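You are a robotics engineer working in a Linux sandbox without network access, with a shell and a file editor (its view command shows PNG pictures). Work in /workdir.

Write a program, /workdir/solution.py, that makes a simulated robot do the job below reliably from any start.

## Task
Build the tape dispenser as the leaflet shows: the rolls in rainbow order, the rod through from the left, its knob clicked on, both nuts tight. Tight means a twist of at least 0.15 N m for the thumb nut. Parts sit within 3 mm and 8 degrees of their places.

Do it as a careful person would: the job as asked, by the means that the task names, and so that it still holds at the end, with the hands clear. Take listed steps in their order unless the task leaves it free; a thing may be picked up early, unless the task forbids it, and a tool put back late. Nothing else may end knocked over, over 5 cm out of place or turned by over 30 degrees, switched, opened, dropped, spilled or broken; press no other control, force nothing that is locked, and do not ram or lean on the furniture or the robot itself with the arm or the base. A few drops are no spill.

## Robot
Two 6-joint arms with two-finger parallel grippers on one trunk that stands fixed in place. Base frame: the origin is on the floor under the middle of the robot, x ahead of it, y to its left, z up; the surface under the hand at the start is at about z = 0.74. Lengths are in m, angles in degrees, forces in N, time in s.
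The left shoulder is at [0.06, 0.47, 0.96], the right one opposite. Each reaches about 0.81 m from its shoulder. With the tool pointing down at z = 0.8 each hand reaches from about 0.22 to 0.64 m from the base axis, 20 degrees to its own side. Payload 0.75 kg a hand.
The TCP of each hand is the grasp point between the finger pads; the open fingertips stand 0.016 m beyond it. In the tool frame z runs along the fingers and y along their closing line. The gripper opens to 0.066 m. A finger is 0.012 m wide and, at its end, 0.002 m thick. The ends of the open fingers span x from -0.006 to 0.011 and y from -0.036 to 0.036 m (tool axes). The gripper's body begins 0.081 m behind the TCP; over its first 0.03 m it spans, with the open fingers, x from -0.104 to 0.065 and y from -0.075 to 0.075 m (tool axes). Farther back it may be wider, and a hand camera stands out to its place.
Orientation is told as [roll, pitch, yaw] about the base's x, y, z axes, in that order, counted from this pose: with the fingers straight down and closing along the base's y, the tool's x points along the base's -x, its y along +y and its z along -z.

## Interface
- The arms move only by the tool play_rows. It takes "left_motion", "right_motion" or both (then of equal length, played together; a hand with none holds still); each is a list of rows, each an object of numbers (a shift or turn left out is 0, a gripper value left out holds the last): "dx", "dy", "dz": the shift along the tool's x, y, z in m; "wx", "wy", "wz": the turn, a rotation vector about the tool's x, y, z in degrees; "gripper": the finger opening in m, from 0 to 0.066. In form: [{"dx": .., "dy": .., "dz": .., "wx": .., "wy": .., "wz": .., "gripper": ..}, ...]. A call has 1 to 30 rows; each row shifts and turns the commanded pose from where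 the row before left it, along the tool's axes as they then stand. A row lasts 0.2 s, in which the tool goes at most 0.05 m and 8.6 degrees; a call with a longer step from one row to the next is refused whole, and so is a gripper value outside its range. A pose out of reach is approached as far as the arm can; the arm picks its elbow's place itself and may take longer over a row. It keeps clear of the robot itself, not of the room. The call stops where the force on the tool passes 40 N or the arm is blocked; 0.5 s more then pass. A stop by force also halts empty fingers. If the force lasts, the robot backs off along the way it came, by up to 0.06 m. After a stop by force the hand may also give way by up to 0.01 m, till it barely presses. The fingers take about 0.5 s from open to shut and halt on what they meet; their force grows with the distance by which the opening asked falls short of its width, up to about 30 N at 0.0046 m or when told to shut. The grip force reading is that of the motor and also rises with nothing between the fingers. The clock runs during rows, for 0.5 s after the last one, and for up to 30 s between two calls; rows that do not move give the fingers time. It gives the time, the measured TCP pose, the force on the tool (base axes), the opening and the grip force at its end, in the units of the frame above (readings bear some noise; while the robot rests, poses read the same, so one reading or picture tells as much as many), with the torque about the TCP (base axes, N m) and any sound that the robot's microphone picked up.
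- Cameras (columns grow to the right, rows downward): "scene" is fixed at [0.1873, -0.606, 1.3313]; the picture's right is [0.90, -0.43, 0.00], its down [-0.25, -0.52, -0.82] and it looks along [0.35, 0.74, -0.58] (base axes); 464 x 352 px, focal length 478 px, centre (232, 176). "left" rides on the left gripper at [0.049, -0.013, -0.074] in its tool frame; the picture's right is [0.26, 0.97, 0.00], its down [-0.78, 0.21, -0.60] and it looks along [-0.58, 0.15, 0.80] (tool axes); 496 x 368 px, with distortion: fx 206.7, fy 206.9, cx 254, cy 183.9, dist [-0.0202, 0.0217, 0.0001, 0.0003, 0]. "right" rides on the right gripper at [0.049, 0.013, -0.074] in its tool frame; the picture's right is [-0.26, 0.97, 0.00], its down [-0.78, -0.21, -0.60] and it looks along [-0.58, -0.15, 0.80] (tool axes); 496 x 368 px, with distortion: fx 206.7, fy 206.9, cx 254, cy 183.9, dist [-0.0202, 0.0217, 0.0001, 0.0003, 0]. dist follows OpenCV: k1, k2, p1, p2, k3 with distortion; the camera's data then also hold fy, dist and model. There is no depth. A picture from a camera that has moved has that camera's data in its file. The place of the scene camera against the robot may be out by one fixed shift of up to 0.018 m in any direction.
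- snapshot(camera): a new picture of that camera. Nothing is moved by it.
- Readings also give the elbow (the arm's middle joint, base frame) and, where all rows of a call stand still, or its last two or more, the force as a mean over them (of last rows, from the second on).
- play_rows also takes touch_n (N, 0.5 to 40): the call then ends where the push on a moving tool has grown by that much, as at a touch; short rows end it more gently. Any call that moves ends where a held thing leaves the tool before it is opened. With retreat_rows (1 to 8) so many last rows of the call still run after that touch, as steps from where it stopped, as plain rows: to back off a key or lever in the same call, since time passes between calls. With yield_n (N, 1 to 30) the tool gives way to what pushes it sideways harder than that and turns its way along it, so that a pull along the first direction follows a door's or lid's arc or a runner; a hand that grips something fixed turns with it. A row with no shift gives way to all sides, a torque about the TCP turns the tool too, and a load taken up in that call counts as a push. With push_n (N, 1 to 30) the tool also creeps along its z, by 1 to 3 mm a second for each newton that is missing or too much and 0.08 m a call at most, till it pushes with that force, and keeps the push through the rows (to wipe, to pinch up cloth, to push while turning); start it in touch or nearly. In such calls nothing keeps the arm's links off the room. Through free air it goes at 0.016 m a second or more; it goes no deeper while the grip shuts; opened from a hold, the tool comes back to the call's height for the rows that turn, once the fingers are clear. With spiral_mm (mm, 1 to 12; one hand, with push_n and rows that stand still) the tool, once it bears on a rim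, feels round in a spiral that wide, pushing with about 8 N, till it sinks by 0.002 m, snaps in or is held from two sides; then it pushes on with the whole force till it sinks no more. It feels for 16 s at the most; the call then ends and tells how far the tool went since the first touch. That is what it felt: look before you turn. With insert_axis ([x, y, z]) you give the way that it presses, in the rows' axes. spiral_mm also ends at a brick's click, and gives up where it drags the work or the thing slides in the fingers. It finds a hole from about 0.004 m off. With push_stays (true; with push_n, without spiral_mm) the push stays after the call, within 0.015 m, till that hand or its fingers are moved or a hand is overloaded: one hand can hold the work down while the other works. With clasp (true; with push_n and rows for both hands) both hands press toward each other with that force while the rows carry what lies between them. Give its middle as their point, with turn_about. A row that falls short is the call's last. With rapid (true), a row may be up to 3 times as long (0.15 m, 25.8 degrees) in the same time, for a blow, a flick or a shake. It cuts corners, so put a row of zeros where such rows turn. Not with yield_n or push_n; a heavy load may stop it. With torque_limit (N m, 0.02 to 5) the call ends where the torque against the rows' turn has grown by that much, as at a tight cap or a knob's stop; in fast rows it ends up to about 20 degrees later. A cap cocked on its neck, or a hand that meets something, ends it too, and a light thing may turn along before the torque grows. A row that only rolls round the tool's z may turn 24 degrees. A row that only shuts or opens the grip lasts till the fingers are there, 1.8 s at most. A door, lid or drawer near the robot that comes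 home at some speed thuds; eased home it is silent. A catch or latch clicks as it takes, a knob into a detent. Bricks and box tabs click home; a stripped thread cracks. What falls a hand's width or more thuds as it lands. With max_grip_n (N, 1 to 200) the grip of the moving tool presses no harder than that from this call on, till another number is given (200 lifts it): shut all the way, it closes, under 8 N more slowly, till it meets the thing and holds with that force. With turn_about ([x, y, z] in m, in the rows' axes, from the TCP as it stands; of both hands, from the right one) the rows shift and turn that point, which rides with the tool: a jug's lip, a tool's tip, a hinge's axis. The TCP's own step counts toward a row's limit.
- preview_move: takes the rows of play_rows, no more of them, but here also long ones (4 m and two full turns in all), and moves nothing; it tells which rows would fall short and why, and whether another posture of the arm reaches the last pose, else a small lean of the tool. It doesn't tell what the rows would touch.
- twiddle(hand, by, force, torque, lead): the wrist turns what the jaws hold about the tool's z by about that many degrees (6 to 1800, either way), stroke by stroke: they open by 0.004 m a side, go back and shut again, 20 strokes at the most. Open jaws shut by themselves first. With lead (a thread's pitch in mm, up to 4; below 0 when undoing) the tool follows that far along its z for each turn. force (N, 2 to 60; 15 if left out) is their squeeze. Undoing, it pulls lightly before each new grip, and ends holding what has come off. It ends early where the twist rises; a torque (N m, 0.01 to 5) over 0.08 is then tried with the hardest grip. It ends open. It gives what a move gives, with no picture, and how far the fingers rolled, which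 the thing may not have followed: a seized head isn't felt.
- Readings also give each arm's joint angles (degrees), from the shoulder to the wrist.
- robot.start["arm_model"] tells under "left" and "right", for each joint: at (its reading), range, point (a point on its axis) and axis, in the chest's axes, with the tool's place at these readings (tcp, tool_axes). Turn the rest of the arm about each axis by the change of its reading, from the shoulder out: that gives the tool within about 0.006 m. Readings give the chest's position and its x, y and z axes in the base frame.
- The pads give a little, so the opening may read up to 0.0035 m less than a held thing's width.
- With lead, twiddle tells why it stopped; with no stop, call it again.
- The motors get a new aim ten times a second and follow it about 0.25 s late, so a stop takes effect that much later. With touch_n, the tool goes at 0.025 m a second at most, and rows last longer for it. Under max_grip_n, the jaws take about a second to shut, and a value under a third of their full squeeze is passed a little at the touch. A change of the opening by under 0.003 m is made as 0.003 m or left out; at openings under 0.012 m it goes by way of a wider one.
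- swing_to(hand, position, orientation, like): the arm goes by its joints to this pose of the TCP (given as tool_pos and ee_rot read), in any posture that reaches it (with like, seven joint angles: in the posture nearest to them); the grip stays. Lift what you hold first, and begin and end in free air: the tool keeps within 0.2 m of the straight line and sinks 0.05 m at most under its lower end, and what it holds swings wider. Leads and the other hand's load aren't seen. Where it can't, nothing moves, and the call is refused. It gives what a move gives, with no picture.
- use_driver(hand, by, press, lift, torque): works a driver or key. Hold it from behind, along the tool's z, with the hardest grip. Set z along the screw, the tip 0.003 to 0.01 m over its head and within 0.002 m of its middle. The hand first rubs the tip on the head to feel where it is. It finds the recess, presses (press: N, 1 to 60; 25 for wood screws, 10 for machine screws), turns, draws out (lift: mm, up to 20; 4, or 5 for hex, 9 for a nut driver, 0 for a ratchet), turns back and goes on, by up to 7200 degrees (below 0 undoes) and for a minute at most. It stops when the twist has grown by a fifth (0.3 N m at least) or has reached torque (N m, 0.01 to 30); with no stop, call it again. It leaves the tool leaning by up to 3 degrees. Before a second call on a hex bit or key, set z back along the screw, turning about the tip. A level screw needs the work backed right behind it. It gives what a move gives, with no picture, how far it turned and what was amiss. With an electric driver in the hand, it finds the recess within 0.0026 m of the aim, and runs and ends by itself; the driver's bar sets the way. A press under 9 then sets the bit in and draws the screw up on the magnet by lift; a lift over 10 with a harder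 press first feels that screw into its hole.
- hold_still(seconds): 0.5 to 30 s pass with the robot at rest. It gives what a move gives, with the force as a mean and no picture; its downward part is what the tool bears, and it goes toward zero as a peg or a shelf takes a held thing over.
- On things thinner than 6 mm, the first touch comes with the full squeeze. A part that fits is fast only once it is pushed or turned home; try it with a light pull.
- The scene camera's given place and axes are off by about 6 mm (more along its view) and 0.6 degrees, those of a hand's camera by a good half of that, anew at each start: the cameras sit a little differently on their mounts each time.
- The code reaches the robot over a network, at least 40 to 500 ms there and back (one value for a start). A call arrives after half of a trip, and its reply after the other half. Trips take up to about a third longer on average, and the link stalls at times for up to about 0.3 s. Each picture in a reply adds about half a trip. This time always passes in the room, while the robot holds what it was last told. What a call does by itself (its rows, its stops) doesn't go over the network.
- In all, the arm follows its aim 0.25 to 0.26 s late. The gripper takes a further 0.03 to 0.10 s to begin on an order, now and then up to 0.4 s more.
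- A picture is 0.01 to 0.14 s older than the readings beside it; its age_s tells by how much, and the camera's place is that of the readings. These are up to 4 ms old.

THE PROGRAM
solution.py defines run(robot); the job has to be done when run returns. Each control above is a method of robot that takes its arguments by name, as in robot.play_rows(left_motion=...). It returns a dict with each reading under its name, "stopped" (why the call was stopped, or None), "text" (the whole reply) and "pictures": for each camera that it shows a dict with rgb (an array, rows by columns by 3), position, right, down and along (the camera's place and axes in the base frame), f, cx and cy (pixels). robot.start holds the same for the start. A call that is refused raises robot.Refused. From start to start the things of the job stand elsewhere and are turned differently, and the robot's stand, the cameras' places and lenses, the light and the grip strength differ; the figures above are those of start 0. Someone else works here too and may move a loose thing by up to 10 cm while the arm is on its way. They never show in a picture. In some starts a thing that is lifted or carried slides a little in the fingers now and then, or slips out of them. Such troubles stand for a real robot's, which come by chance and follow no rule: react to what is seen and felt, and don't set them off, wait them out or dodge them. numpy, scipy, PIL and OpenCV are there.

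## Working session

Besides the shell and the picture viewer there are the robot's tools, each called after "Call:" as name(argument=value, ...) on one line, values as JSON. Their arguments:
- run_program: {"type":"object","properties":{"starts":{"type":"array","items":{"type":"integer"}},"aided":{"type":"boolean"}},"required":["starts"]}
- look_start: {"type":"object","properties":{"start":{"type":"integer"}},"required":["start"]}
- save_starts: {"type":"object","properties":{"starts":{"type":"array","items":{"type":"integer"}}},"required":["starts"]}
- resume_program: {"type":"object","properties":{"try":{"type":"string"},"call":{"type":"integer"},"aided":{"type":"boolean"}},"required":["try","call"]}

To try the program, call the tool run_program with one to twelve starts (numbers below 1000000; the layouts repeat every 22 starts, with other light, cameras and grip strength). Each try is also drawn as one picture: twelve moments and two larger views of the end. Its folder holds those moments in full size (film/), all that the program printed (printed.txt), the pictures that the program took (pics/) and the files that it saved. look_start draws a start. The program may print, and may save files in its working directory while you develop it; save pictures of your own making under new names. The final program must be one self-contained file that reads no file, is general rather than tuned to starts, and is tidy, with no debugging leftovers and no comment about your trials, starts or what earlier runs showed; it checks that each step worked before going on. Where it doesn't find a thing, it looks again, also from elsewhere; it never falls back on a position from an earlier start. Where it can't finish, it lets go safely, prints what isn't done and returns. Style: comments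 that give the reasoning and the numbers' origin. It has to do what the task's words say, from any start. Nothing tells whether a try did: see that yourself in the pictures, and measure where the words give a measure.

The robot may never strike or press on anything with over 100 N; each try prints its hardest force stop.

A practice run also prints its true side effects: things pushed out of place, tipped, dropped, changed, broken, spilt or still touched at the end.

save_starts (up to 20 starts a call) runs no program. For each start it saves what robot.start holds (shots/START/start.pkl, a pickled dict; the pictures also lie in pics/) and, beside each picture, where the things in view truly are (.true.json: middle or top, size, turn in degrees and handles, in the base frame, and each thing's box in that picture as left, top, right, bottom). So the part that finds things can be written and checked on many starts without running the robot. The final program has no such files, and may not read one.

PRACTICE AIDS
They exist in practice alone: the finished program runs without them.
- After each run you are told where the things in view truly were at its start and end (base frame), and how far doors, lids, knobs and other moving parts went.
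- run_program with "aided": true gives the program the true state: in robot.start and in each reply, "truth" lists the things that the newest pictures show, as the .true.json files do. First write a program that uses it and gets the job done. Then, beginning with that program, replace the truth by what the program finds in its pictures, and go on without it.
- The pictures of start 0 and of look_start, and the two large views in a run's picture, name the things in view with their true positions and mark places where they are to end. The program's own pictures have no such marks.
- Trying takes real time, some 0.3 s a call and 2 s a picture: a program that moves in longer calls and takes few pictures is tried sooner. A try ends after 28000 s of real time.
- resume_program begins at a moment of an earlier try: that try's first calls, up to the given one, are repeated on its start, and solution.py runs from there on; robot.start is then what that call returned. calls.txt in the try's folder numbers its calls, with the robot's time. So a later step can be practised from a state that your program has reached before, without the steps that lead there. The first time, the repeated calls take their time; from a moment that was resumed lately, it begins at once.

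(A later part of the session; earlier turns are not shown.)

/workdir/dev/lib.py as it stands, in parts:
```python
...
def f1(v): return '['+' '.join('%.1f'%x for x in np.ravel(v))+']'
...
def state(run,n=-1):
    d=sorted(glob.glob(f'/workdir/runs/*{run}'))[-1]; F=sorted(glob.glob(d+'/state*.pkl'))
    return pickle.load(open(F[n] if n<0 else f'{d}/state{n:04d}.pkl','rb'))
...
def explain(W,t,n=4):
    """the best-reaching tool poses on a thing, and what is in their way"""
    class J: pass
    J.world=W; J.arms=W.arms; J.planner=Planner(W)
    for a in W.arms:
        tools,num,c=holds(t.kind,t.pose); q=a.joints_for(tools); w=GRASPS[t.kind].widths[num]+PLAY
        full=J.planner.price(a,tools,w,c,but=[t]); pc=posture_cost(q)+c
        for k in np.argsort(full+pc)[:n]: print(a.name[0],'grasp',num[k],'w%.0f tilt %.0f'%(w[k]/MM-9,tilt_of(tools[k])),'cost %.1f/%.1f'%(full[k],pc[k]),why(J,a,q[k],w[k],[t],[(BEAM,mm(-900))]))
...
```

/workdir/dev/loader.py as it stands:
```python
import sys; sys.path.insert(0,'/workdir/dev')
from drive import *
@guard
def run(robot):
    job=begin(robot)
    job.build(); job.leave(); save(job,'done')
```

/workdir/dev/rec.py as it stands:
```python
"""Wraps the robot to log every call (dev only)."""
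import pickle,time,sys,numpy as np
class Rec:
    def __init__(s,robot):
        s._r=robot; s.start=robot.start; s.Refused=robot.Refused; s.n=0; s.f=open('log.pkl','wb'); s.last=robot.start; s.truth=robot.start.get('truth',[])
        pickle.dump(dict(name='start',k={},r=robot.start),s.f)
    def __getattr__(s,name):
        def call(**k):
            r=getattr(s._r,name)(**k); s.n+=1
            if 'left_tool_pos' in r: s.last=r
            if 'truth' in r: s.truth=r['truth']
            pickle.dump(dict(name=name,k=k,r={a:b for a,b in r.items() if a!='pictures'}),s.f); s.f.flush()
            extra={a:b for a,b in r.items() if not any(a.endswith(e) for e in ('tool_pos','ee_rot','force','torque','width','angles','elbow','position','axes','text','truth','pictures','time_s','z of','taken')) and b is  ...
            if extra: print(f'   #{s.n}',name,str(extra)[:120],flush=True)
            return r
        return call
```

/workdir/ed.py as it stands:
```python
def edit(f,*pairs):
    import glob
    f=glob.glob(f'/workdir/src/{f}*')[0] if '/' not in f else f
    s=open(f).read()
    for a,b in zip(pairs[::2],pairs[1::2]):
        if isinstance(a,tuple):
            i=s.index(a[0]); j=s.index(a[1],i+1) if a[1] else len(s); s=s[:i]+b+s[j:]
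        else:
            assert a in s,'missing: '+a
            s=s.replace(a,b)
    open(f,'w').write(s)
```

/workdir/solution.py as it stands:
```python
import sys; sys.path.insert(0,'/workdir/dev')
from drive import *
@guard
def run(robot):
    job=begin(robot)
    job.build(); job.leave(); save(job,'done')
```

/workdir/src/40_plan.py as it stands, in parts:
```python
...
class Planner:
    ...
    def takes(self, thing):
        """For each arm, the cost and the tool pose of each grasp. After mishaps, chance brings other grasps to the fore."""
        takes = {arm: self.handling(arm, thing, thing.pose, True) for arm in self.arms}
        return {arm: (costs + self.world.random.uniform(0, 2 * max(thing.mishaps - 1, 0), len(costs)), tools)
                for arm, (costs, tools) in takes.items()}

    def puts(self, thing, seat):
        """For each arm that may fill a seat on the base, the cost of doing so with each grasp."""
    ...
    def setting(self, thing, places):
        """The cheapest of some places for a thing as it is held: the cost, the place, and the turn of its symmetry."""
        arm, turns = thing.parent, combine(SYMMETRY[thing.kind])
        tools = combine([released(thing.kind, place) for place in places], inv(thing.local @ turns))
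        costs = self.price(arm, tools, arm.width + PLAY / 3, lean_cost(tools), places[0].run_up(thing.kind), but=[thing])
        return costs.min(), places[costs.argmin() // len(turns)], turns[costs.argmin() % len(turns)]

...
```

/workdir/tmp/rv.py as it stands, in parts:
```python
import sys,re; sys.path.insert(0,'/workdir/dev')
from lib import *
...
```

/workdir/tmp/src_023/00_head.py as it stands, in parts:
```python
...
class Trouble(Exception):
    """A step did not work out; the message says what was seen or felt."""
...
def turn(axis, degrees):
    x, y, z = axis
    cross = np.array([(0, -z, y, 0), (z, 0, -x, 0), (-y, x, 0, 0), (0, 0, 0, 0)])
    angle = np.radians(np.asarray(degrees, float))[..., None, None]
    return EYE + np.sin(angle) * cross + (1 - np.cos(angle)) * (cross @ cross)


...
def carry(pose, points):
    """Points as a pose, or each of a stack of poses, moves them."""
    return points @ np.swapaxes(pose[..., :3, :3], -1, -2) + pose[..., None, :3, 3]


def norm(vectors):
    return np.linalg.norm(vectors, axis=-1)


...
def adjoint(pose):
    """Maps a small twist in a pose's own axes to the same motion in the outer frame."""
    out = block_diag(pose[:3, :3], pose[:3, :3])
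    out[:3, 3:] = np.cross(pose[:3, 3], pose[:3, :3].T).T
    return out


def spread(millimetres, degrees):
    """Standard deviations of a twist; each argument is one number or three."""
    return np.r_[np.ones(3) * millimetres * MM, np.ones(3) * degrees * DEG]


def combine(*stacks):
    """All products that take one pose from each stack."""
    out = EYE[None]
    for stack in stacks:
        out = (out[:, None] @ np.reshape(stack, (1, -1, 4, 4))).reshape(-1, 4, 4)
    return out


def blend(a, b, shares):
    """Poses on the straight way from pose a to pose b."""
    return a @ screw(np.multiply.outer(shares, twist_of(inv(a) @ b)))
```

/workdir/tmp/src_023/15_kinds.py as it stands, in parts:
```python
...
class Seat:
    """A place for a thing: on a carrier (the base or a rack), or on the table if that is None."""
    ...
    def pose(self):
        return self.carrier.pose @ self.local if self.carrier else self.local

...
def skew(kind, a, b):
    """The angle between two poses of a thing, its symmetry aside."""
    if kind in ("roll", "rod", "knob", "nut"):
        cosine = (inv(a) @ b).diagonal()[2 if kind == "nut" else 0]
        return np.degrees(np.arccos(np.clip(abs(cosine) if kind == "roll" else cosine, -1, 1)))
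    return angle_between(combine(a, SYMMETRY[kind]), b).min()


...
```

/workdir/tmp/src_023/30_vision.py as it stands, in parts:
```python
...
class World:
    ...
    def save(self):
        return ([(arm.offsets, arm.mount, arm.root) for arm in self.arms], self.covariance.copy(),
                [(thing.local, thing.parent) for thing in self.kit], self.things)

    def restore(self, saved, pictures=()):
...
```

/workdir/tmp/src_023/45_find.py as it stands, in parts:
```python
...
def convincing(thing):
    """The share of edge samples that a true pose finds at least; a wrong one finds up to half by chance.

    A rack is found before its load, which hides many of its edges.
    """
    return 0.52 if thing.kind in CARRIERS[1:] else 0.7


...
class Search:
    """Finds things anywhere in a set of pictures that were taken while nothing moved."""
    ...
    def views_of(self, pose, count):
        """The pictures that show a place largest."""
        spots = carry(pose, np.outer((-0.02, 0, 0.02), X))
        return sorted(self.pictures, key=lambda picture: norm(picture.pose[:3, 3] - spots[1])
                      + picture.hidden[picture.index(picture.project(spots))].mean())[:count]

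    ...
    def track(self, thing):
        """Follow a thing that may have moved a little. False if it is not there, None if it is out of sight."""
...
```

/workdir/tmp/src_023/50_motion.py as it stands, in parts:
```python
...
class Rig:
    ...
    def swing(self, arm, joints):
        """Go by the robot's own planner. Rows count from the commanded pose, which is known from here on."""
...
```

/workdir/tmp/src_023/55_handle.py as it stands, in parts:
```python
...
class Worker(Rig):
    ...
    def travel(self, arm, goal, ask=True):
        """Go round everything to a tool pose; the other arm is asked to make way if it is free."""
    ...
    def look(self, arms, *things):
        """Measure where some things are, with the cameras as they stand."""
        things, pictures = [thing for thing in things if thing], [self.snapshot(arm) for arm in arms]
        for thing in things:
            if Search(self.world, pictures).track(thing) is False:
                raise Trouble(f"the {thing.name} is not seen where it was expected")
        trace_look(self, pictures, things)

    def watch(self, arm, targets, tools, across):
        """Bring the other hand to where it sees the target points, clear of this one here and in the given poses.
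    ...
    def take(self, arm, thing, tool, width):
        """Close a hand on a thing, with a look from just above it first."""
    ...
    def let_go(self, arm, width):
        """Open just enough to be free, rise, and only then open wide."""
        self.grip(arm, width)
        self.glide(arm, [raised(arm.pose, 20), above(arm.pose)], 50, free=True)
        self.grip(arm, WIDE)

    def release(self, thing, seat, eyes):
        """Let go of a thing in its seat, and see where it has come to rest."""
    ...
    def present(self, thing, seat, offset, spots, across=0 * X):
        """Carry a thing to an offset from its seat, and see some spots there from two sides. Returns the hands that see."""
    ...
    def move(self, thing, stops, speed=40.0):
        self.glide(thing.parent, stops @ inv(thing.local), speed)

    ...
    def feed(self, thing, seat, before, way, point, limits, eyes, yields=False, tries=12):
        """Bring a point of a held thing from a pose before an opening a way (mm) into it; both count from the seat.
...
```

```bash
cd /workdir && python - <<'E'
from ed import edit
edit('15',
"""TIPS = mm(PAD_X, 0, FINGERTIP - 3)
""","""ASKEW = np.diag(spread((2, 1, 2), (6, 5, 4)))
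ON_STUD = np.diag(spread((1.5, 1.5, 0.7), 1))
TIPS = mm(PAD_X, 0, FINGERTIP - 3)
""",
"    return ON_TABLE if thing.kind in CARRIERS else ANYHOW / 2\n",
"    return ON_TABLE if thing.kind in CARRIERS else ON_STUD if thing.kind == \"nut\" and thing.parent else ANYHOW / 2\n",
".add(mm(z=12) @ FACES, (-15, 0, 15), 0, 18, 2, askew=13))",".add(mm(z=12) @ FACES @ turn(X, 13), (-15, 0, 15), 0, 18, 4))",
".add(mm((0, 45)), LEANS, 3.5, 21, 6, askew=(-28, 28))",".add(combine(mm((0, 45)), turn(X, (-28, 28))), LEANS, 3.5, 21, 6)",
"Jaws that close askew square the thing up.","Jaws that close a little askew square the thing up.")
edit('45',
"shares[0] * (counts[0] > 60)","shares[0] * (counts[0] > 30)",
"""        leeway = doubt * (1, 0, 1, 0, 1, 0) if isinstance(thing.parent, Arm) else doubt  # a held thing can only slide along the pads
""","""        leeway = doubt
        if isinstance(thing.parent, Arm):  # a held thing slides along the pads, unless it has never lain flat on them
            leeway = doubt * (1, 0, 1, 0, 1, 0)
            if rival < convincing(thing):
                leeway = doubt = adjoint(inv(thing.local) @ TIPS) @ ASKEW
""",
"""        share, count = self.fit(thing, self.views_of(pose, 10), 6)
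""","""        loose, fits = world.save(), []
        for reach in (6, 2.5):  # a far reach may draw what has not moved to stronger edges nearby
            world.restore(loose)
            fits.append((*self.fit(thing, self.views_of(pose, 10), reach), world.save()))
        share, count, fitted = max(fits, key=lambda fit: fit[0])
        world.restore(fitted, self.pictures)
""")
edit('55',
"""        faces = local[:3, int(thing.kind == "bar")]
        if abs(faces[1]) > 0.8:
""","""        faces = local[:3, int(thing.kind == "bar")]
        if abs(faces[1]) > np.cos(20 * DEG) and thing.kind != "roll":
""",
("    def present(self","    def move(self"),
'''    def present(self, thing, seat, offset, spots, across=(), end=EYE):
        """Carry a thing to an offset from its seat and observe it there; anew, if it turns out to sit otherwise in the hand."""
        arm = thing.parent
        for _ in range(3):
            cost, _, turned = self.planner.setting(thing, [seat])
            if cost >= UNABLE:
                break
            self.world.set(thing, thing.pose @ turned, ANYHOW / 50, arm)
            held = thing.local
            self.travel(arm, seat.pose @ offset @ inv(held))
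            eyes = self.observe(thing, seat, spots, across, end)
            if norm((thing.local - held)[:3, 3]) < 12 * MM and skew(thing.kind, thing.local, held) < 8:
                return eyes
        raise Trouble(f"the {thing.name} cannot be put in place as it is held")

    def observe(self, thing, seat, spots, across, end):
        """See some spots from two sides, while a held thing has room to go on to an end pose. All count from its seat.

        across are the directions in which its place matters most. Returns the hands that see.
        """
        arm, tool = thing.parent, seat.pose @ end @ inv(thing.local)
        onward = blend(arm.pose, tool, np.linspace(1, 0, int(norm((tool - arm.pose)[:3, 3]) / 0.06) + 2, False))
        eyes = self.watch(arm, carry(seat.pose, np.array(spots) * MM), onward, np.reshape(across, (-1, 3)) @ seat.pose[:3, :3].T)
        if not arm.in_step:
            self.swing(arm, arm.joints)
        self.look(eyes, seat.carrier, thing)
        return eyes

''')
edit('60',
("        eyes = self.present(rod, seat, mm(RUN_UP","        self.release(rod, Seat("),
'''        spots, across = [(-84, 0, 0), (-105, 0, 0), (-150, 0, 0), (-70, -45, -15)], 1.7 * np.array([X, Z])  # from beside it
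        eyes = self.present(rod, seat, mm(RUN_UP["rod"]), spots, across, mm(MEETINGS[1] + 10))
        tip, limits = mm(ROD_TIP), spread((2, 0.6, 0.6), (20, 0.5, 0.5))
        meetings = MEETINGS[:7 if rod.mishaps % 2 else 5]  # if pushing has failed, it is held all the way
        for k, meeting in enumerate(meetings):
            if k == 2:
                eyes = self.observe(rod, seat, spots, across, mm(meetings[-1] + 10))
            if not any(self.feed(rod, seat, mm(meeting - 3, 0, height) @ tip @ turn(Y, 1) @ inv(tip), 13 * X, tip, limits, eyes, True, 2)
                       for height in ((-0.5, -2, 0, -3) if k else (0, 2, -1.5, 4, 6))):
                return
''',
"[home.pose @ nudge], home.pose[:3, 0])","[home.pose @ nudge], home.pose[None, :3, 0])",
"""        self.let_go(arm, arm.width + 6 * MM)
        self.look([arm], self.base, nut)
""","""        self.let_go(arm, arm.width + 6 * MM)
        self.look([arm], nut)
""",
"""        self.errand = None  # the part last taken, and where it was to go
""","")
edit('55',"""        self.surveys = 0
""","""        self.surveys = 0
        self.errand = None  # the part last taken, and where it was to go
""",
'''        """Measure where some things are, with the cameras as they stand."""
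''','''        """Measure where some things are, with the cameras as they stand.

        From close by, a loaded carrier may fit poorly; if the work keeps failing, the last survey is trusted instead.
        """
''',
"""            if Search(self.world, pictures).track(thing) is False:
""","""            trusted = thing.kind in CARRIERS and self.errand and self.errand[0].mishaps > 1
            if Search(self.world, pictures).track(thing) is False and not trusted:
""")
E
time ./tb 023 12 v 2>&1 | tail -30
```

```text
bar           5  0  0  0     4  1  0  0     4  1  0  0
bar held      4  0  0  0     4  0  0  0     4  0  0  0
base         99  0  0  0    98  0  1  0    98  0  1  0
knob          3  0  0  0     2  1  0  0     2  1  0  0
knob held     1  0  0  0     1  0  0  0     1  0  0  0
nut          20  0  0  0    19  1  0  0    18  2  0  0
plate        14  0  0  0    14  0  0  0     8  5  1  0
plate held   23  0  0  0    21  2  0  0    10 13  0  0
rack         18  0  0  0    18  0  0  0    15  2  1  0
rod           5  0  0  2     3  2  0  2     1  4  0  2
rod held     19  0  0  0    12  7  0  0     8 11  0  0
roll         37  0  0  0    37  0  0  0    32  2  3  0
roll held    25  0  0  0    22  2  1  0    17  5  3  0
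good/wrong/lost/unseen [[273, 0, 0, 2], [255, 16, 2, 2], [218, 46, 9, 2]] cpu 0.26
47:584L base T 5,0 | 47:589L base T 4,0 | 47:596L base T 4,0 | 47:604L base T 4,0 | 47:611L base T 4,0 | 47:616L base T 4,0 | 47:623L base T 5,0 | 47:628L base T 5,0 | 47:788L knob T 1,2 | 47:806L base T 0,0 | 47:819L base T 0,0 | 47:856L base T 0,0 | 47:936L base T 0,0 | 48:462L end p T 3,1 | 48:536L base T 5,0 | 48:547L base T 5,0 | 48:558L base T 4,0 | 48:569L base T 3,0 | 48:600L base T 4,0 | 48:607L base T 3,0 | 48:785L rod N 0,0 | 48:788L rod N 0,0 | 49:561L rod N 0,0 | 49:565L rod N 0,0 | 49:783L base T 8,2 | 49:859L base T 10,1 | 49:966L base F 0,0 | 50:308L roll T 3,6 | 50:748L rod N 0,0 | 50:751L rod N 0,0 | 50:942L base T 3,0 | 50:1059L nut T 3,8 | 50:1069L nut T 2,2 | 50:1085L nut T 2,0 | 52:104L roll T 2,2 | 52:584L rod N 0,0 | 52:588L rod N 0,0 | 52:622L rod N 0,0 | 52:625L rod N 0,0 | 52:859L base T 8,2 | 52:977L nut T 3,4 | 52:1045L base T 8,2 | 54:540L rod T 6,2 | 54:757L rod N 0,0 | 54:760L rod N 0,0 | 54:784L knob T 0,0 | 54:796L bar T 2,28 | 54:801L bar T 3,27 | 54:831L bar T 2,27 | 54:834L bar T 1,28 | 54:844L bar T 2,26 | 54:855L bar T 2,23 | 54:864L bar T 2,23 | 54:870L bar T 1,22 | 58:484L base T 4,0 | 58:491L base T 4,0 | 58:497L base T 4,0 | 58:617L knob T 3,5 | 58:620L rod N 0,0 | 58:624L rod N 0,0 | 58:641L roll N 0,0 | 58:792L base T 1,0 | 58:913L base T 4,0 | 59:174L roll T 8,23 | 59:181L roll T 9,24 | 59:211L roll T 8,24 | 59:218L roll T 8,24 | 59:723L rod N 0,0 | 59:726L rod N 0,0 | 59:750L knob T 0,0 | 59:762L bar T 3,28 | 59:770L bar T 1,28 | 60:795L rod N 0,0 | 60:799L rod N 0,0 | 60:1251L base T 6,3 | 61:184L roll T 1,1 | 61:186L roll T 1,1 | 61:559L base T 3,0 | 61:663L rod N 0,0 | 61:666L rod N 0,0 | 61:683L knob T 0,0 | 61:924L nut T 3,3 | 62:534L rod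 N 0,0 | 62:537L rod N 0,0 | 62:563L roll N 0,0 | 62:727L base T 3,0 | 62:850L base T 7,1 | 64:576L rod N 0,0 | 64:580L rod N 0,0 | 64:768L base T 3,1 | 64:888L base T 3,0
real	2m31.911s
user	4m47.740s
sys	0m0.604s
```

```bash
cd /workdir && time ./dry 2>&1 | tail -30 | cut -c1-160; echo 8 > tmp/limit; cat dev/drive.py; df -h . | tail -1; du -sh runs
```

```text
0 507 calls 25s; 1 528 calls 30s; 2 492 calls 35s; 3 477 calls 28s; 4 522 calls 36s; 5 553 calls 31s; 6 Traceback (most recent call last):   File "/workdir/tmp/
"""Dev driver: saves the job at each step and resumes from such a state."""
import lib
from lib import *
from rec import Rec
import traceback,resource
class Enough(Exception): pass
def save(job,tag=''):
    if lib.SEEN: trace('   stock',' | '.join(lib.SEEN)); lib.SEEN.clear()
    if os.path.exists('/workdir/tmp/limit') and tag!='error':
        job.tr=getattr(job,'tr',0)+(tag=='trouble')
    R=job.robot; T=job.troubles; job.robot=job.troubles=None; pickle.dump(job,open(f'state{R.n:04d}.pkl','wb')); job.robot=R; job.troubles=T
    trace('== STATE',tag,'t=%.0f cpu=%.0f mem=%d'%(R.last['time_s'],time.process_time(),resource.getrusage(0).ru_maxrss//1000))
    if tag=='trouble' and job.tr>=int(open('/workdir/tmp/limit').read()): raise Enough
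lib.trace_state=save
def trouble(job,t):
    if not isinstance(t,Trouble): traceback.print_exc(-3,file=sys.stdout)
    save(job,'trouble')
lib.trace_trouble=trouble
def begin(robot,resume=None):
    """resume: {start:(run,call)}"""
    sys.stdout=open('out.txt','w',buffering=1); R=Rec(robot); s=int(os.getcwd().split('start')[1].split('_')[0])
    if robot.start['time_s']>0:
        run,n=resume[s]; job=pickle.load(open(glob.glob(f'/workdir/runs/{run:03d}_start{s}*/state{n:04d}.pkl')[0],'rb')); job.robot=R; R.n=n
        lib.JOB=job; job.tr=0; job.troubles=Trouble,robot.Refused,ValueError,IndexError
        for a in job.arms:
            q=a.joints; a.update(robot.start); trace('resumed',a.name,f1(a.joints-q))
    else:
        job=lib.JOB=Job(R)
    job.s=s
    return job
def guard(f):
    def run(robot):
        try: f(robot)
        except Enough: pass
        except Exception: traceback.print_exc(-3,file=sys.stdout); save(lib.JOB,'error')
    return run
/dev/vda        252G   14G   68G  17% /
12G	runs
real	5m5.819s
user	8m16.635s
sys	0m3.619s
```

```bash
cd /workdir && cat dry; python tmp/fake.py 6 2>&1 | tail -20
```

```text
#!/bin/bash
export OMP_NUM_THREADS=1 OPENBLAS_NUM_THREADS=1
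python tmp/fake.py 0 1 2 3 4 5 6 7 8 9 10 > tmp/o1.txt 2>&1 & python tmp/fake.py 11 12 13 14 15 16 17 18 19 20 21 > tmp/o2.txt 2>&1; wait; cat tmp/o1.txt tmp/o2.txt | sed 's/ The dispenser is built./;/' | cut -c1-150 | tr '\n' ' '
6 Traceback (most recent call last):
  File "/workdir/tmp/fake.py", line 49, in <module>
    with suppress(Stop): job.build(); print(job.robot.n,'calls %.0fs'%(time.time()-t),end=' '); job.leave()
                         ~~~~~~~~~^^
  File "/workdir/src/60_job.py", line 419, in build
    if not self.step():
           ~~~~~~~~~^^
  File "/workdir/src/60_job.py", line 346, in step
    self.fetch(kind, seats, things)
    ~~~~~~~~~~^^^^^^^^^^^^^^^^^^^^^
  File "/workdir/src/60_job.py", line 324, in fetch
    trace("fetch", thing.name, arm.name, "%.1f" % cost, "lean %.0f" % tilt_of(tool), "to", place.carrier and place.carrier.name, f1(place.local[:3, 3] / MM))
                                                                                           ^^^^^^^^^^^^^
AttributeError: 'NoneType' object has no attribute 'carrier'
```

```bash
cd /workdir && cat tmp/o1.txt tmp/o2.txt | grep -v "^ " | cut -c1-150; python - <<'E'
from ed import edit
edit('60','"to", place.carrier and place.carrier.name, f1(place.local[:3, 3] / MM))','"to", place and place.carrier and place.carrier.name, place and f1(place.local[:3, 3] / MM))')
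E
cat > tmp/e1.py <<'E'
import sys; sys.path.insert(0,'/workdir/dev')
from lib import *
J=state('023_start50',296); W=J.world; t=[t for t in W.all('roll') if t.number==2][0]
print(t.pose[:3,3],t.pose[:3,0],t.parent.name, [(r.name,r.parent.name) for r in W.all('roll')])
seat=Seat(J.base,SEATS['roll','base'][2])
T=J.planner.takes(t); P=J.planner.puts(t,seat)
for a in W.arms: print(a.name,f1(np.minimum(T[a][0],99)),f1(np.minimum(P[a],99)))
explain(W,t,6)
E
python tmp/e1.py
```

```text
0 507 calls 25s The dispenser is built.
1 528 calls 30s The dispenser is built.
2 492 calls 35s The dispenser is built.
3 477 calls 28s The dispenser is built.
4 522 calls 36s The dispenser is built.
5 553 calls 31s The dispenser is built.
6 Traceback (most recent call last):
AttributeError: 'NoneType' object has no attribute 'carrier'
11 484 calls 33s The dispenser is built.
12 472 calls 31s The dispenser is built.
13 481 calls 29s The dispenser is built.
14 502 calls 37s The dispenser is built.
15 501 calls 33s The dispenser is built.
16 485 calls 30s The dispenser is built.
17 521 calls 22s The dispenser is built.
18 496 calls 23s The dispenser is built.
19 513 calls 23s The dispenser is built.
20 475 calls 19s The dispenser is built.
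21 516 calls 26s The dispenser is built.Traceback (most recent call last):
  File "/workdir/tmp/e1.py", line 4, in <module>
    print(t.pose[:3,3],t.pose[:3,0],t.parent.name, [(r.name,r.parent.name) for r in W.all('roll')])
                                    ^^^^^^^^^^^^^
AttributeError: 'NoneType' object has no attribute 'name'
```

```bash
cd /workdir && sed -i 's/t.parent.name, \[(r.name,r.parent.name)/[(r.name,r.parent and r.parent.name,f1(r.pose[:3,3]\/MM))/' tmp/e1.py && python tmp/e1.py; cat tmp/fake.py | head -60; grep -h "fetch.*roll" runs/023_start50/out.txt
```

```text
[ 0.63 -0.00  0.76] [-0.92  0.40  0.01] [('blue roll', 'base', '[329.1 -103.8 771.4]'), ('red roll', 'base', '[367.7 -7.6 771.3]'), ('violet roll', 'base', '[318.8 -128.3 771.6]'), ('green roll', 'base', '[338.8 -80.1 770.8]'), ('orange roll', 'base', '[358.2 -32.2 771.4]'), ('yellow roll', None, '[625.5 -3.7 760.9]')]
left [99.0 99.0 99.0 99.0 99.0 99.0 99.0 99.0 99.0 99.0 99.0 99.0 99.0 99.0 99.0 99.0 99.0 99.0 99.0 99.0 99.0 99.0 99.0 99.0 99.0 99.0 99.0 99.0 99.0 99.0] [1.9 1.9 2.4 2.4 1.2 0.9 1.9 1.8 2.6 2.7 99.0 3.9 99.0 99.0 99.0 99.0 99.0 99.0 99.0 99.0 99.0 99.0 99.0 99.0 99.0 99.0 99.0 99.0 99.0 99.0]
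right [99.0 99.0 99.0 99.0 99.0 99.0 99.0 99.0 99.0 99.0 99.0 99.0 99.0 99.0 99.0 99.0 99.0 99.0 99.0 99.0 99.0 99.0 99.0 99.0 2.6 2.7 5.9 2.6 3.0 3.1] [1.6 1.6 0.3 0.3 0.9 0.5 2.4 2.3 4.1 6.9 99.0 99.0 99.0 99.0 99.0 99.0 99.0 99.0 99.0 99.0 99.0 99.0 99.0 99.0 99.0 99.0 99.0 99.0 99.0 99.0]
l grasp 11 w42 tilt 55 cost 1016.5/4.1 [42.6 67.5 48.7 -45.1 12.8 66.3] roll rack 7.1, rest 7.1, knob 5.9, rod -1.7, bar -0.1, table 5.7
l grasp 10 w42 tilt 55 cost 1037.8/4.2 [42.8 67.4 49.8 -48.7 12.3 -109.8] roll rack -5.3, rest 7.1, knob -4.6, rod -1.7, bar -2.7, table -6.8
l grasp 11 w42 tilt 57 cost 1005.7/1005.7 [40.6 66.6 51.9 -29.2 4.8 57.9] roll rack 6.8, rest -1.6, knob 5.2, rod -2.9, bar -4.3, table 5.5
l grasp 8 w42 tilt 52 cost 1005.7/1005.7 [36.9 68.2 46.2 40.5 17.6 174.7] roll rack -2.5, rest -2.0, knob -4.8, rod -5.1, bar -3.2, table 0.2
l grasp 10 w42 tilt 57 cost 1005.9/1005.9 [40.9 66.5 52.9 -37.6 4.2 -113.6] roll rack -5.3, rest -1.6, knob -5.2, rod -3.1, bar -5.2, table -7.8
l grasp 3 w42 tilt 1 cost 2000.0/2000.0 [39.5 77.5 11.1 3.1 91.3 16.2] roll rack 6.4
r grasp 27 w18 tilt 50 cost 2.6/2.6 [36.7 63.4 53.1 34.8 18.4 -55.5] 
r grasp 24 w18 tilt 45 cost 2.6/2.6 [37.0 64.5 48.9 19.9 24.8 141.5] table 6.8
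r grasp 25 w18 tilt 45 cost 2.7/2.7 [37.1 65.0 47.1 18.6 25.9 -37.0] 
r grasp 25 w18 tilt 55 cost 2.9/2.9 [35.8 63.0 57.4 62.9 15.3 -79.4] table 7.5
r grasp 28 w18 tilt 46 cost 3.0/3.0 [37.1 64.8 47.7 20.2 25.0 134.8] table 7.7
r grasp 29 w18 tilt 55 cost 3.1/3.1 [36.0 63.0 56.8 63.6 15.3 -86.5] table 8.2
"""dry run of the whole job on a kinematic stand-in without pictures: fake.py S..."""
import sys; sys.path.insert(0,'/workdir/dev')
import lib
from lib import *
import traceback
class Fake:
    class Refused(Exception): pass
    def __init__(s,k):
        s.start=pickle.load(open(f'/workdir/shots/{k}/start.pkl','rb')); s.A={n:Arm(n,s.start) for n in('left','right')}; s.n=0; s.meet=0; s.strokes=0; s.R=np.random.default_rng(k)
    def move(s,a):
        sag,f=a.lag(a.joints); c=a.inverse(a.command)-sag; a.joints=np.clip(a.joints,c-f,c+f)
    def reply(s,stopped=None):
        s.n+=1; r=dict(stopped=stopped,text='',heard='click')
        for n,a in s.A.items():
            M=a.forward(a.joints); r.update({n+'_tool_pos':M[:3,3],n+'_ee_rot':Rotation.from_matrix((M@TOOL_DOWN)[:3,:3]).as_euler('xyz',degrees=True),n+'_width':a.width,n+'_force':[0,0,0],n+'_wrist_torque':0})
        return r
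    def swing_to(s,hand,position,orientation,like):
        a=s.A[hand]; a.command=shift(position); a.command[:3,:3]=Rotation.from_euler('xyz',orientation,degrees=True).as_matrix()@TOOL_DOWN[:3,:3]; s.move(a); s.move(a); return s.reply()
    def play_rows(s,**k):
        for n,a in s.A.items():
            rows=k.get(n+'_motion',[]); assert len(rows)<=30; q=a.joints
            for row in rows:
                v=np.array([row.get(x,0) for x in('dx','dy','dz','wx','wy','wz')]); assert norm(v[:3])<=.05 and norm(v[3:])<=8.6,row
                a.command=a.command@screw(v*spread(1000,1)); s.move(a)
                if 'gripper' in row: assert 0<=row['gripper']<=.066,row; a.width=max(row['gripper'],s.meet or .0235*('max_grip_n' in k)); s.meet=0
            a.joints=a.joints+s.R.normal(size=6)*SCATTER*(abs(a.joints-q)>.02)
        if k.get('torque_limit'): s.strokes+=1
        return s.reply('the torque grew' if k.get('torque_limit') and s.strokes%7 in(6,0) else None)
class Dry(Job):
    def look(s,*a): pass
    def survey(s):
        for a in s.arms: s.surveys or s.swing(a,PARK); s.park(a)
        s.surveys+=1
    def close(s,arm,thing,tool,width): s.robot.meet=width-.7*MM; super().close(arm,thing,tool,width)
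class Stop(Exception): pass
def trouble(job,t):
    job.tr+=1
    if not isinstance(t,Trouble) or os.environ.get('V'): traceback.print_exc(-3)
    if job.tr>2: raise Stop
lib.trace_state=lambda *a:None; lib.trace_trouble=trouble
if not os.environ.get('V'): lib.trace=lambda *a:None
def make(k):
    W,P=pickle.load(open(f'/workdir/tmp/f{k}.pkl','rb')); job=Dry(Fake(k)); job.world,job.arms,job.base,job.planner,job.tr=W,W.arms,W.kit[0],Planner(W),0
    for a in W.arms: a.update(job.robot.start); a.trim=np.zeros(6)
    return job
if __name__=='__main__':
    for k in map(int,sys.argv[1:]):
        job=make(k); t=time.time(); print(k,end=' ')
        with suppress(Stop): job.build(); print(job.robot.n,'calls %.0fs'%(time.time()-t),end=' '); job.leave()
#58 fetch orange roll left 0.2 lean 0 to base [-39.0 24.0 31.0]
#87 fetch green roll left 0.6 lean 0 to base [13.0 24.0 31.0]
#111 fetch violet roll left 3.7 lean 20 to base [65.0 24.0 31.0]
#140 fetch red roll left 0.8 lean 0 to base [-65.0 24.0 31.0]
#199 fetch blue roll left 1.8 lean 20 to base [39.0 24.0 31.0]
#296 fetch yellow roll right 7.0 lean 50 to base [-13.0 24.0 31.0]
```

```bash
cd /workdir && python - <<'E'
from ed import edit
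edit('60',"""            # A roll whose pocket holds another one has to wait for that to go.
""","""            # A roll whose pocket holds another one has to wait for that to go. One that lies on the table
            # may need an awkward grasp, so it goes in while it has no neighbours.
""",
"""            thing = min(free or things, key=lambda roll: min(take[0].min() for take in self.planner.takes(roll).values()))
""","""            thing = min(free or things, key=lambda roll: 2 * DETOUR * bool(roll.parent)
                        + min(take[0].min() for take in self.planner.takes(roll).values()))
""")
E
(V=1 python tmp/fake.py 6 15 17 7 2>&1 | grep -E "fetch.*(roll|bar)|Looking|calls" > tmp/o1.txt &  V=1 python tmp/fake.py 8 9 10 2>&1 | grep -E "fetch.*(roll|bar)|Looking|calls" > tmp/o2.txt; wait; cat tmp/o1.txt tmp/o2.txt | cut -c1-70)
```

```text
fetch yellow roll right 6.8 lean 46 to base [-13.0 24.0 31.0]
fetch orange roll left 0.9 lean 20 to base [-39.0 24.0 31.0]
fetch green roll left 1.3 lean 20 to base [13.0 24.0 31.0]
fetch violet roll left 4.0 lean 36 to base [65.0 24.0 31.0]
fetch red roll left 0.7 lean 1 to base [-65.0 24.0 31.0]
fetch blue roll left 2.0 lean 21 to base [39.0 24.0 31.0]
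fetch bar left 2.9 lean 40 to base [0.0 -42.0 34.0]
512 calls 29s The dispenser is built.
fetch orange roll left 9.1 lean 35 to base [-39.0 24.0 31.0]
fetch green roll left 6.5 lean 16 to base [13.0 24.0 31.0]
fetch violet roll left 7.1 lean 24 to base [-65.0 24.0 31.0]
fetch violet roll right 0.6 lean 10 to base [65.0 24.0 31.0]
fetch red roll left 4.6 lean 46 to base [-65.0 24.0 31.0]
fetch yellow roll right 2.0 lean 22 to base [-13.0 24.0 31.0]
fetch blue roll right 3.1 lean 40 to base [39.0 24.0 31.0]
fetch bar left 9.4 lean 42 to base [0.0 -42.0 34.0]
501 calls 29s The dispenser is built.
fetch orange roll left 5.3 lean 43 to base [-39.0 24.0 31.0]
fetch green roll left 0.3 lean 20 to base [13.0 24.0 31.0]
fetch violet roll left 0.4 lean 20 to base [65.0 24.0 31.0]
fetch red roll left 1.5 lean 23 to base [-65.0 24.0 31.0]
fetch blue roll left 2.1 lean 40 to base [39.0 24.0 31.0]
fetch yellow roll left 3.5 lean 40 to base [-13.0 24.0 31.0]
fetch bar left 0.2 lean 10 to base [0.0 -42.0 34.0]
521 calls 24s The dispenser is built.
fetch orange roll left 8.0 lean 35 to roll rack [68.0 0.0 28.8]
fetch orange roll left 0.6 lean 0 to base [-39.0 24.0 31.0]
fetch green roll left 5.6 lean 34 to base [13.0 24.0 31.0]
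fetch violet roll left 2.5 lean 35 to base [65.0 24.0 31.0]
fetch red roll left 0.8 lean 21 to base [-65.0 24.0 31.0]
fetch blue roll left 2.5 lean 35 to base [39.0 24.0 31.0]
fetch yellow roll left 1.3 lean 23 to base [-13.0 24.0 31.0]
fetch bar left 2.0 lean 20 to base [0.0 -42.0 34.0]
502 calls 21s The dispenser is built.
fetch orange roll left 9.5 lean 34 to base [-39.0 24.0 31.0]
fetch violet roll right 6.6 lean 31 to base [65.0 24.0 31.0]
fetch green roll left 9.2 lean 42 to roll rack [34.0 0.0 28.8]
fetch green roll right 2.0 lean 22 to base [13.0 24.0 31.0]
fetch yellow roll right 0.8 lean 10 to base [-13.0 24.0 31.0]
fetch red roll right 1.3 lean 22 to base [-65.0 24.0 31.0]
fetch blue roll right 1.1 lean 20 to base [39.0 24.0 31.0]
fetch bar right 0.5 lean 8 to base [0.0 -42.0 34.0]
Looking again: a nut is nowhere to be seen
Looking again: a nut is nowhere to be seen
Looking again: a nut is nowhere to be seen
fetch orange roll left 3.4 lean 35 to base [-39.0 24.0 31.0]
fetch green roll left 0.5 lean 0 to base [13.0 24.0 31.0]
fetch violet roll left 1.0 lean 10 to base [65.0 24.0 31.0]
fetch red roll left 1.1 lean 20 to base [-65.0 24.0 31.0]
fetch blue roll left 2.1 lean 20 to base [39.0 24.0 31.0]
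fetch yellow roll left 1.8 lean 23 to base [-13.0 24.0 31.0]
fetch bar left 2.5 lean 30 to base [0.0 -42.0 34.0]
462 calls 30s The dispenser is built.
fetch orange roll left 6.9 lean 34 to base [-39.0 24.0 31.0]
fetch green roll left 0.5 lean 1 to base [13.0 24.0 31.0]
fetch violet roll left 1.0 lean 20 to base [65.0 24.0 31.0]
fetch red roll left 0.9 lean 10 to base [-65.0 24.0 31.0]
fetch blue roll left 1.1 lean 22 to base [39.0 24.0 31.0]
fetch yellow roll left 1.4 lean 22 to base [-13.0 24.0 31.0]
fetch bar left 11.1 lean 30 to None [390.0 270.0 746.0]
fetch bar left 0.1 lean 10 to base [0.0 -42.0 34.0]
504 calls 28s The dispenser is built.
```

```bash
cd /workdir && cp -r src tmp/src_024 && cp dev/loader.py solution.py && rm -rf runs/01[2-8]_*/pics runs/00*/pics
```

```text
(no output)
```

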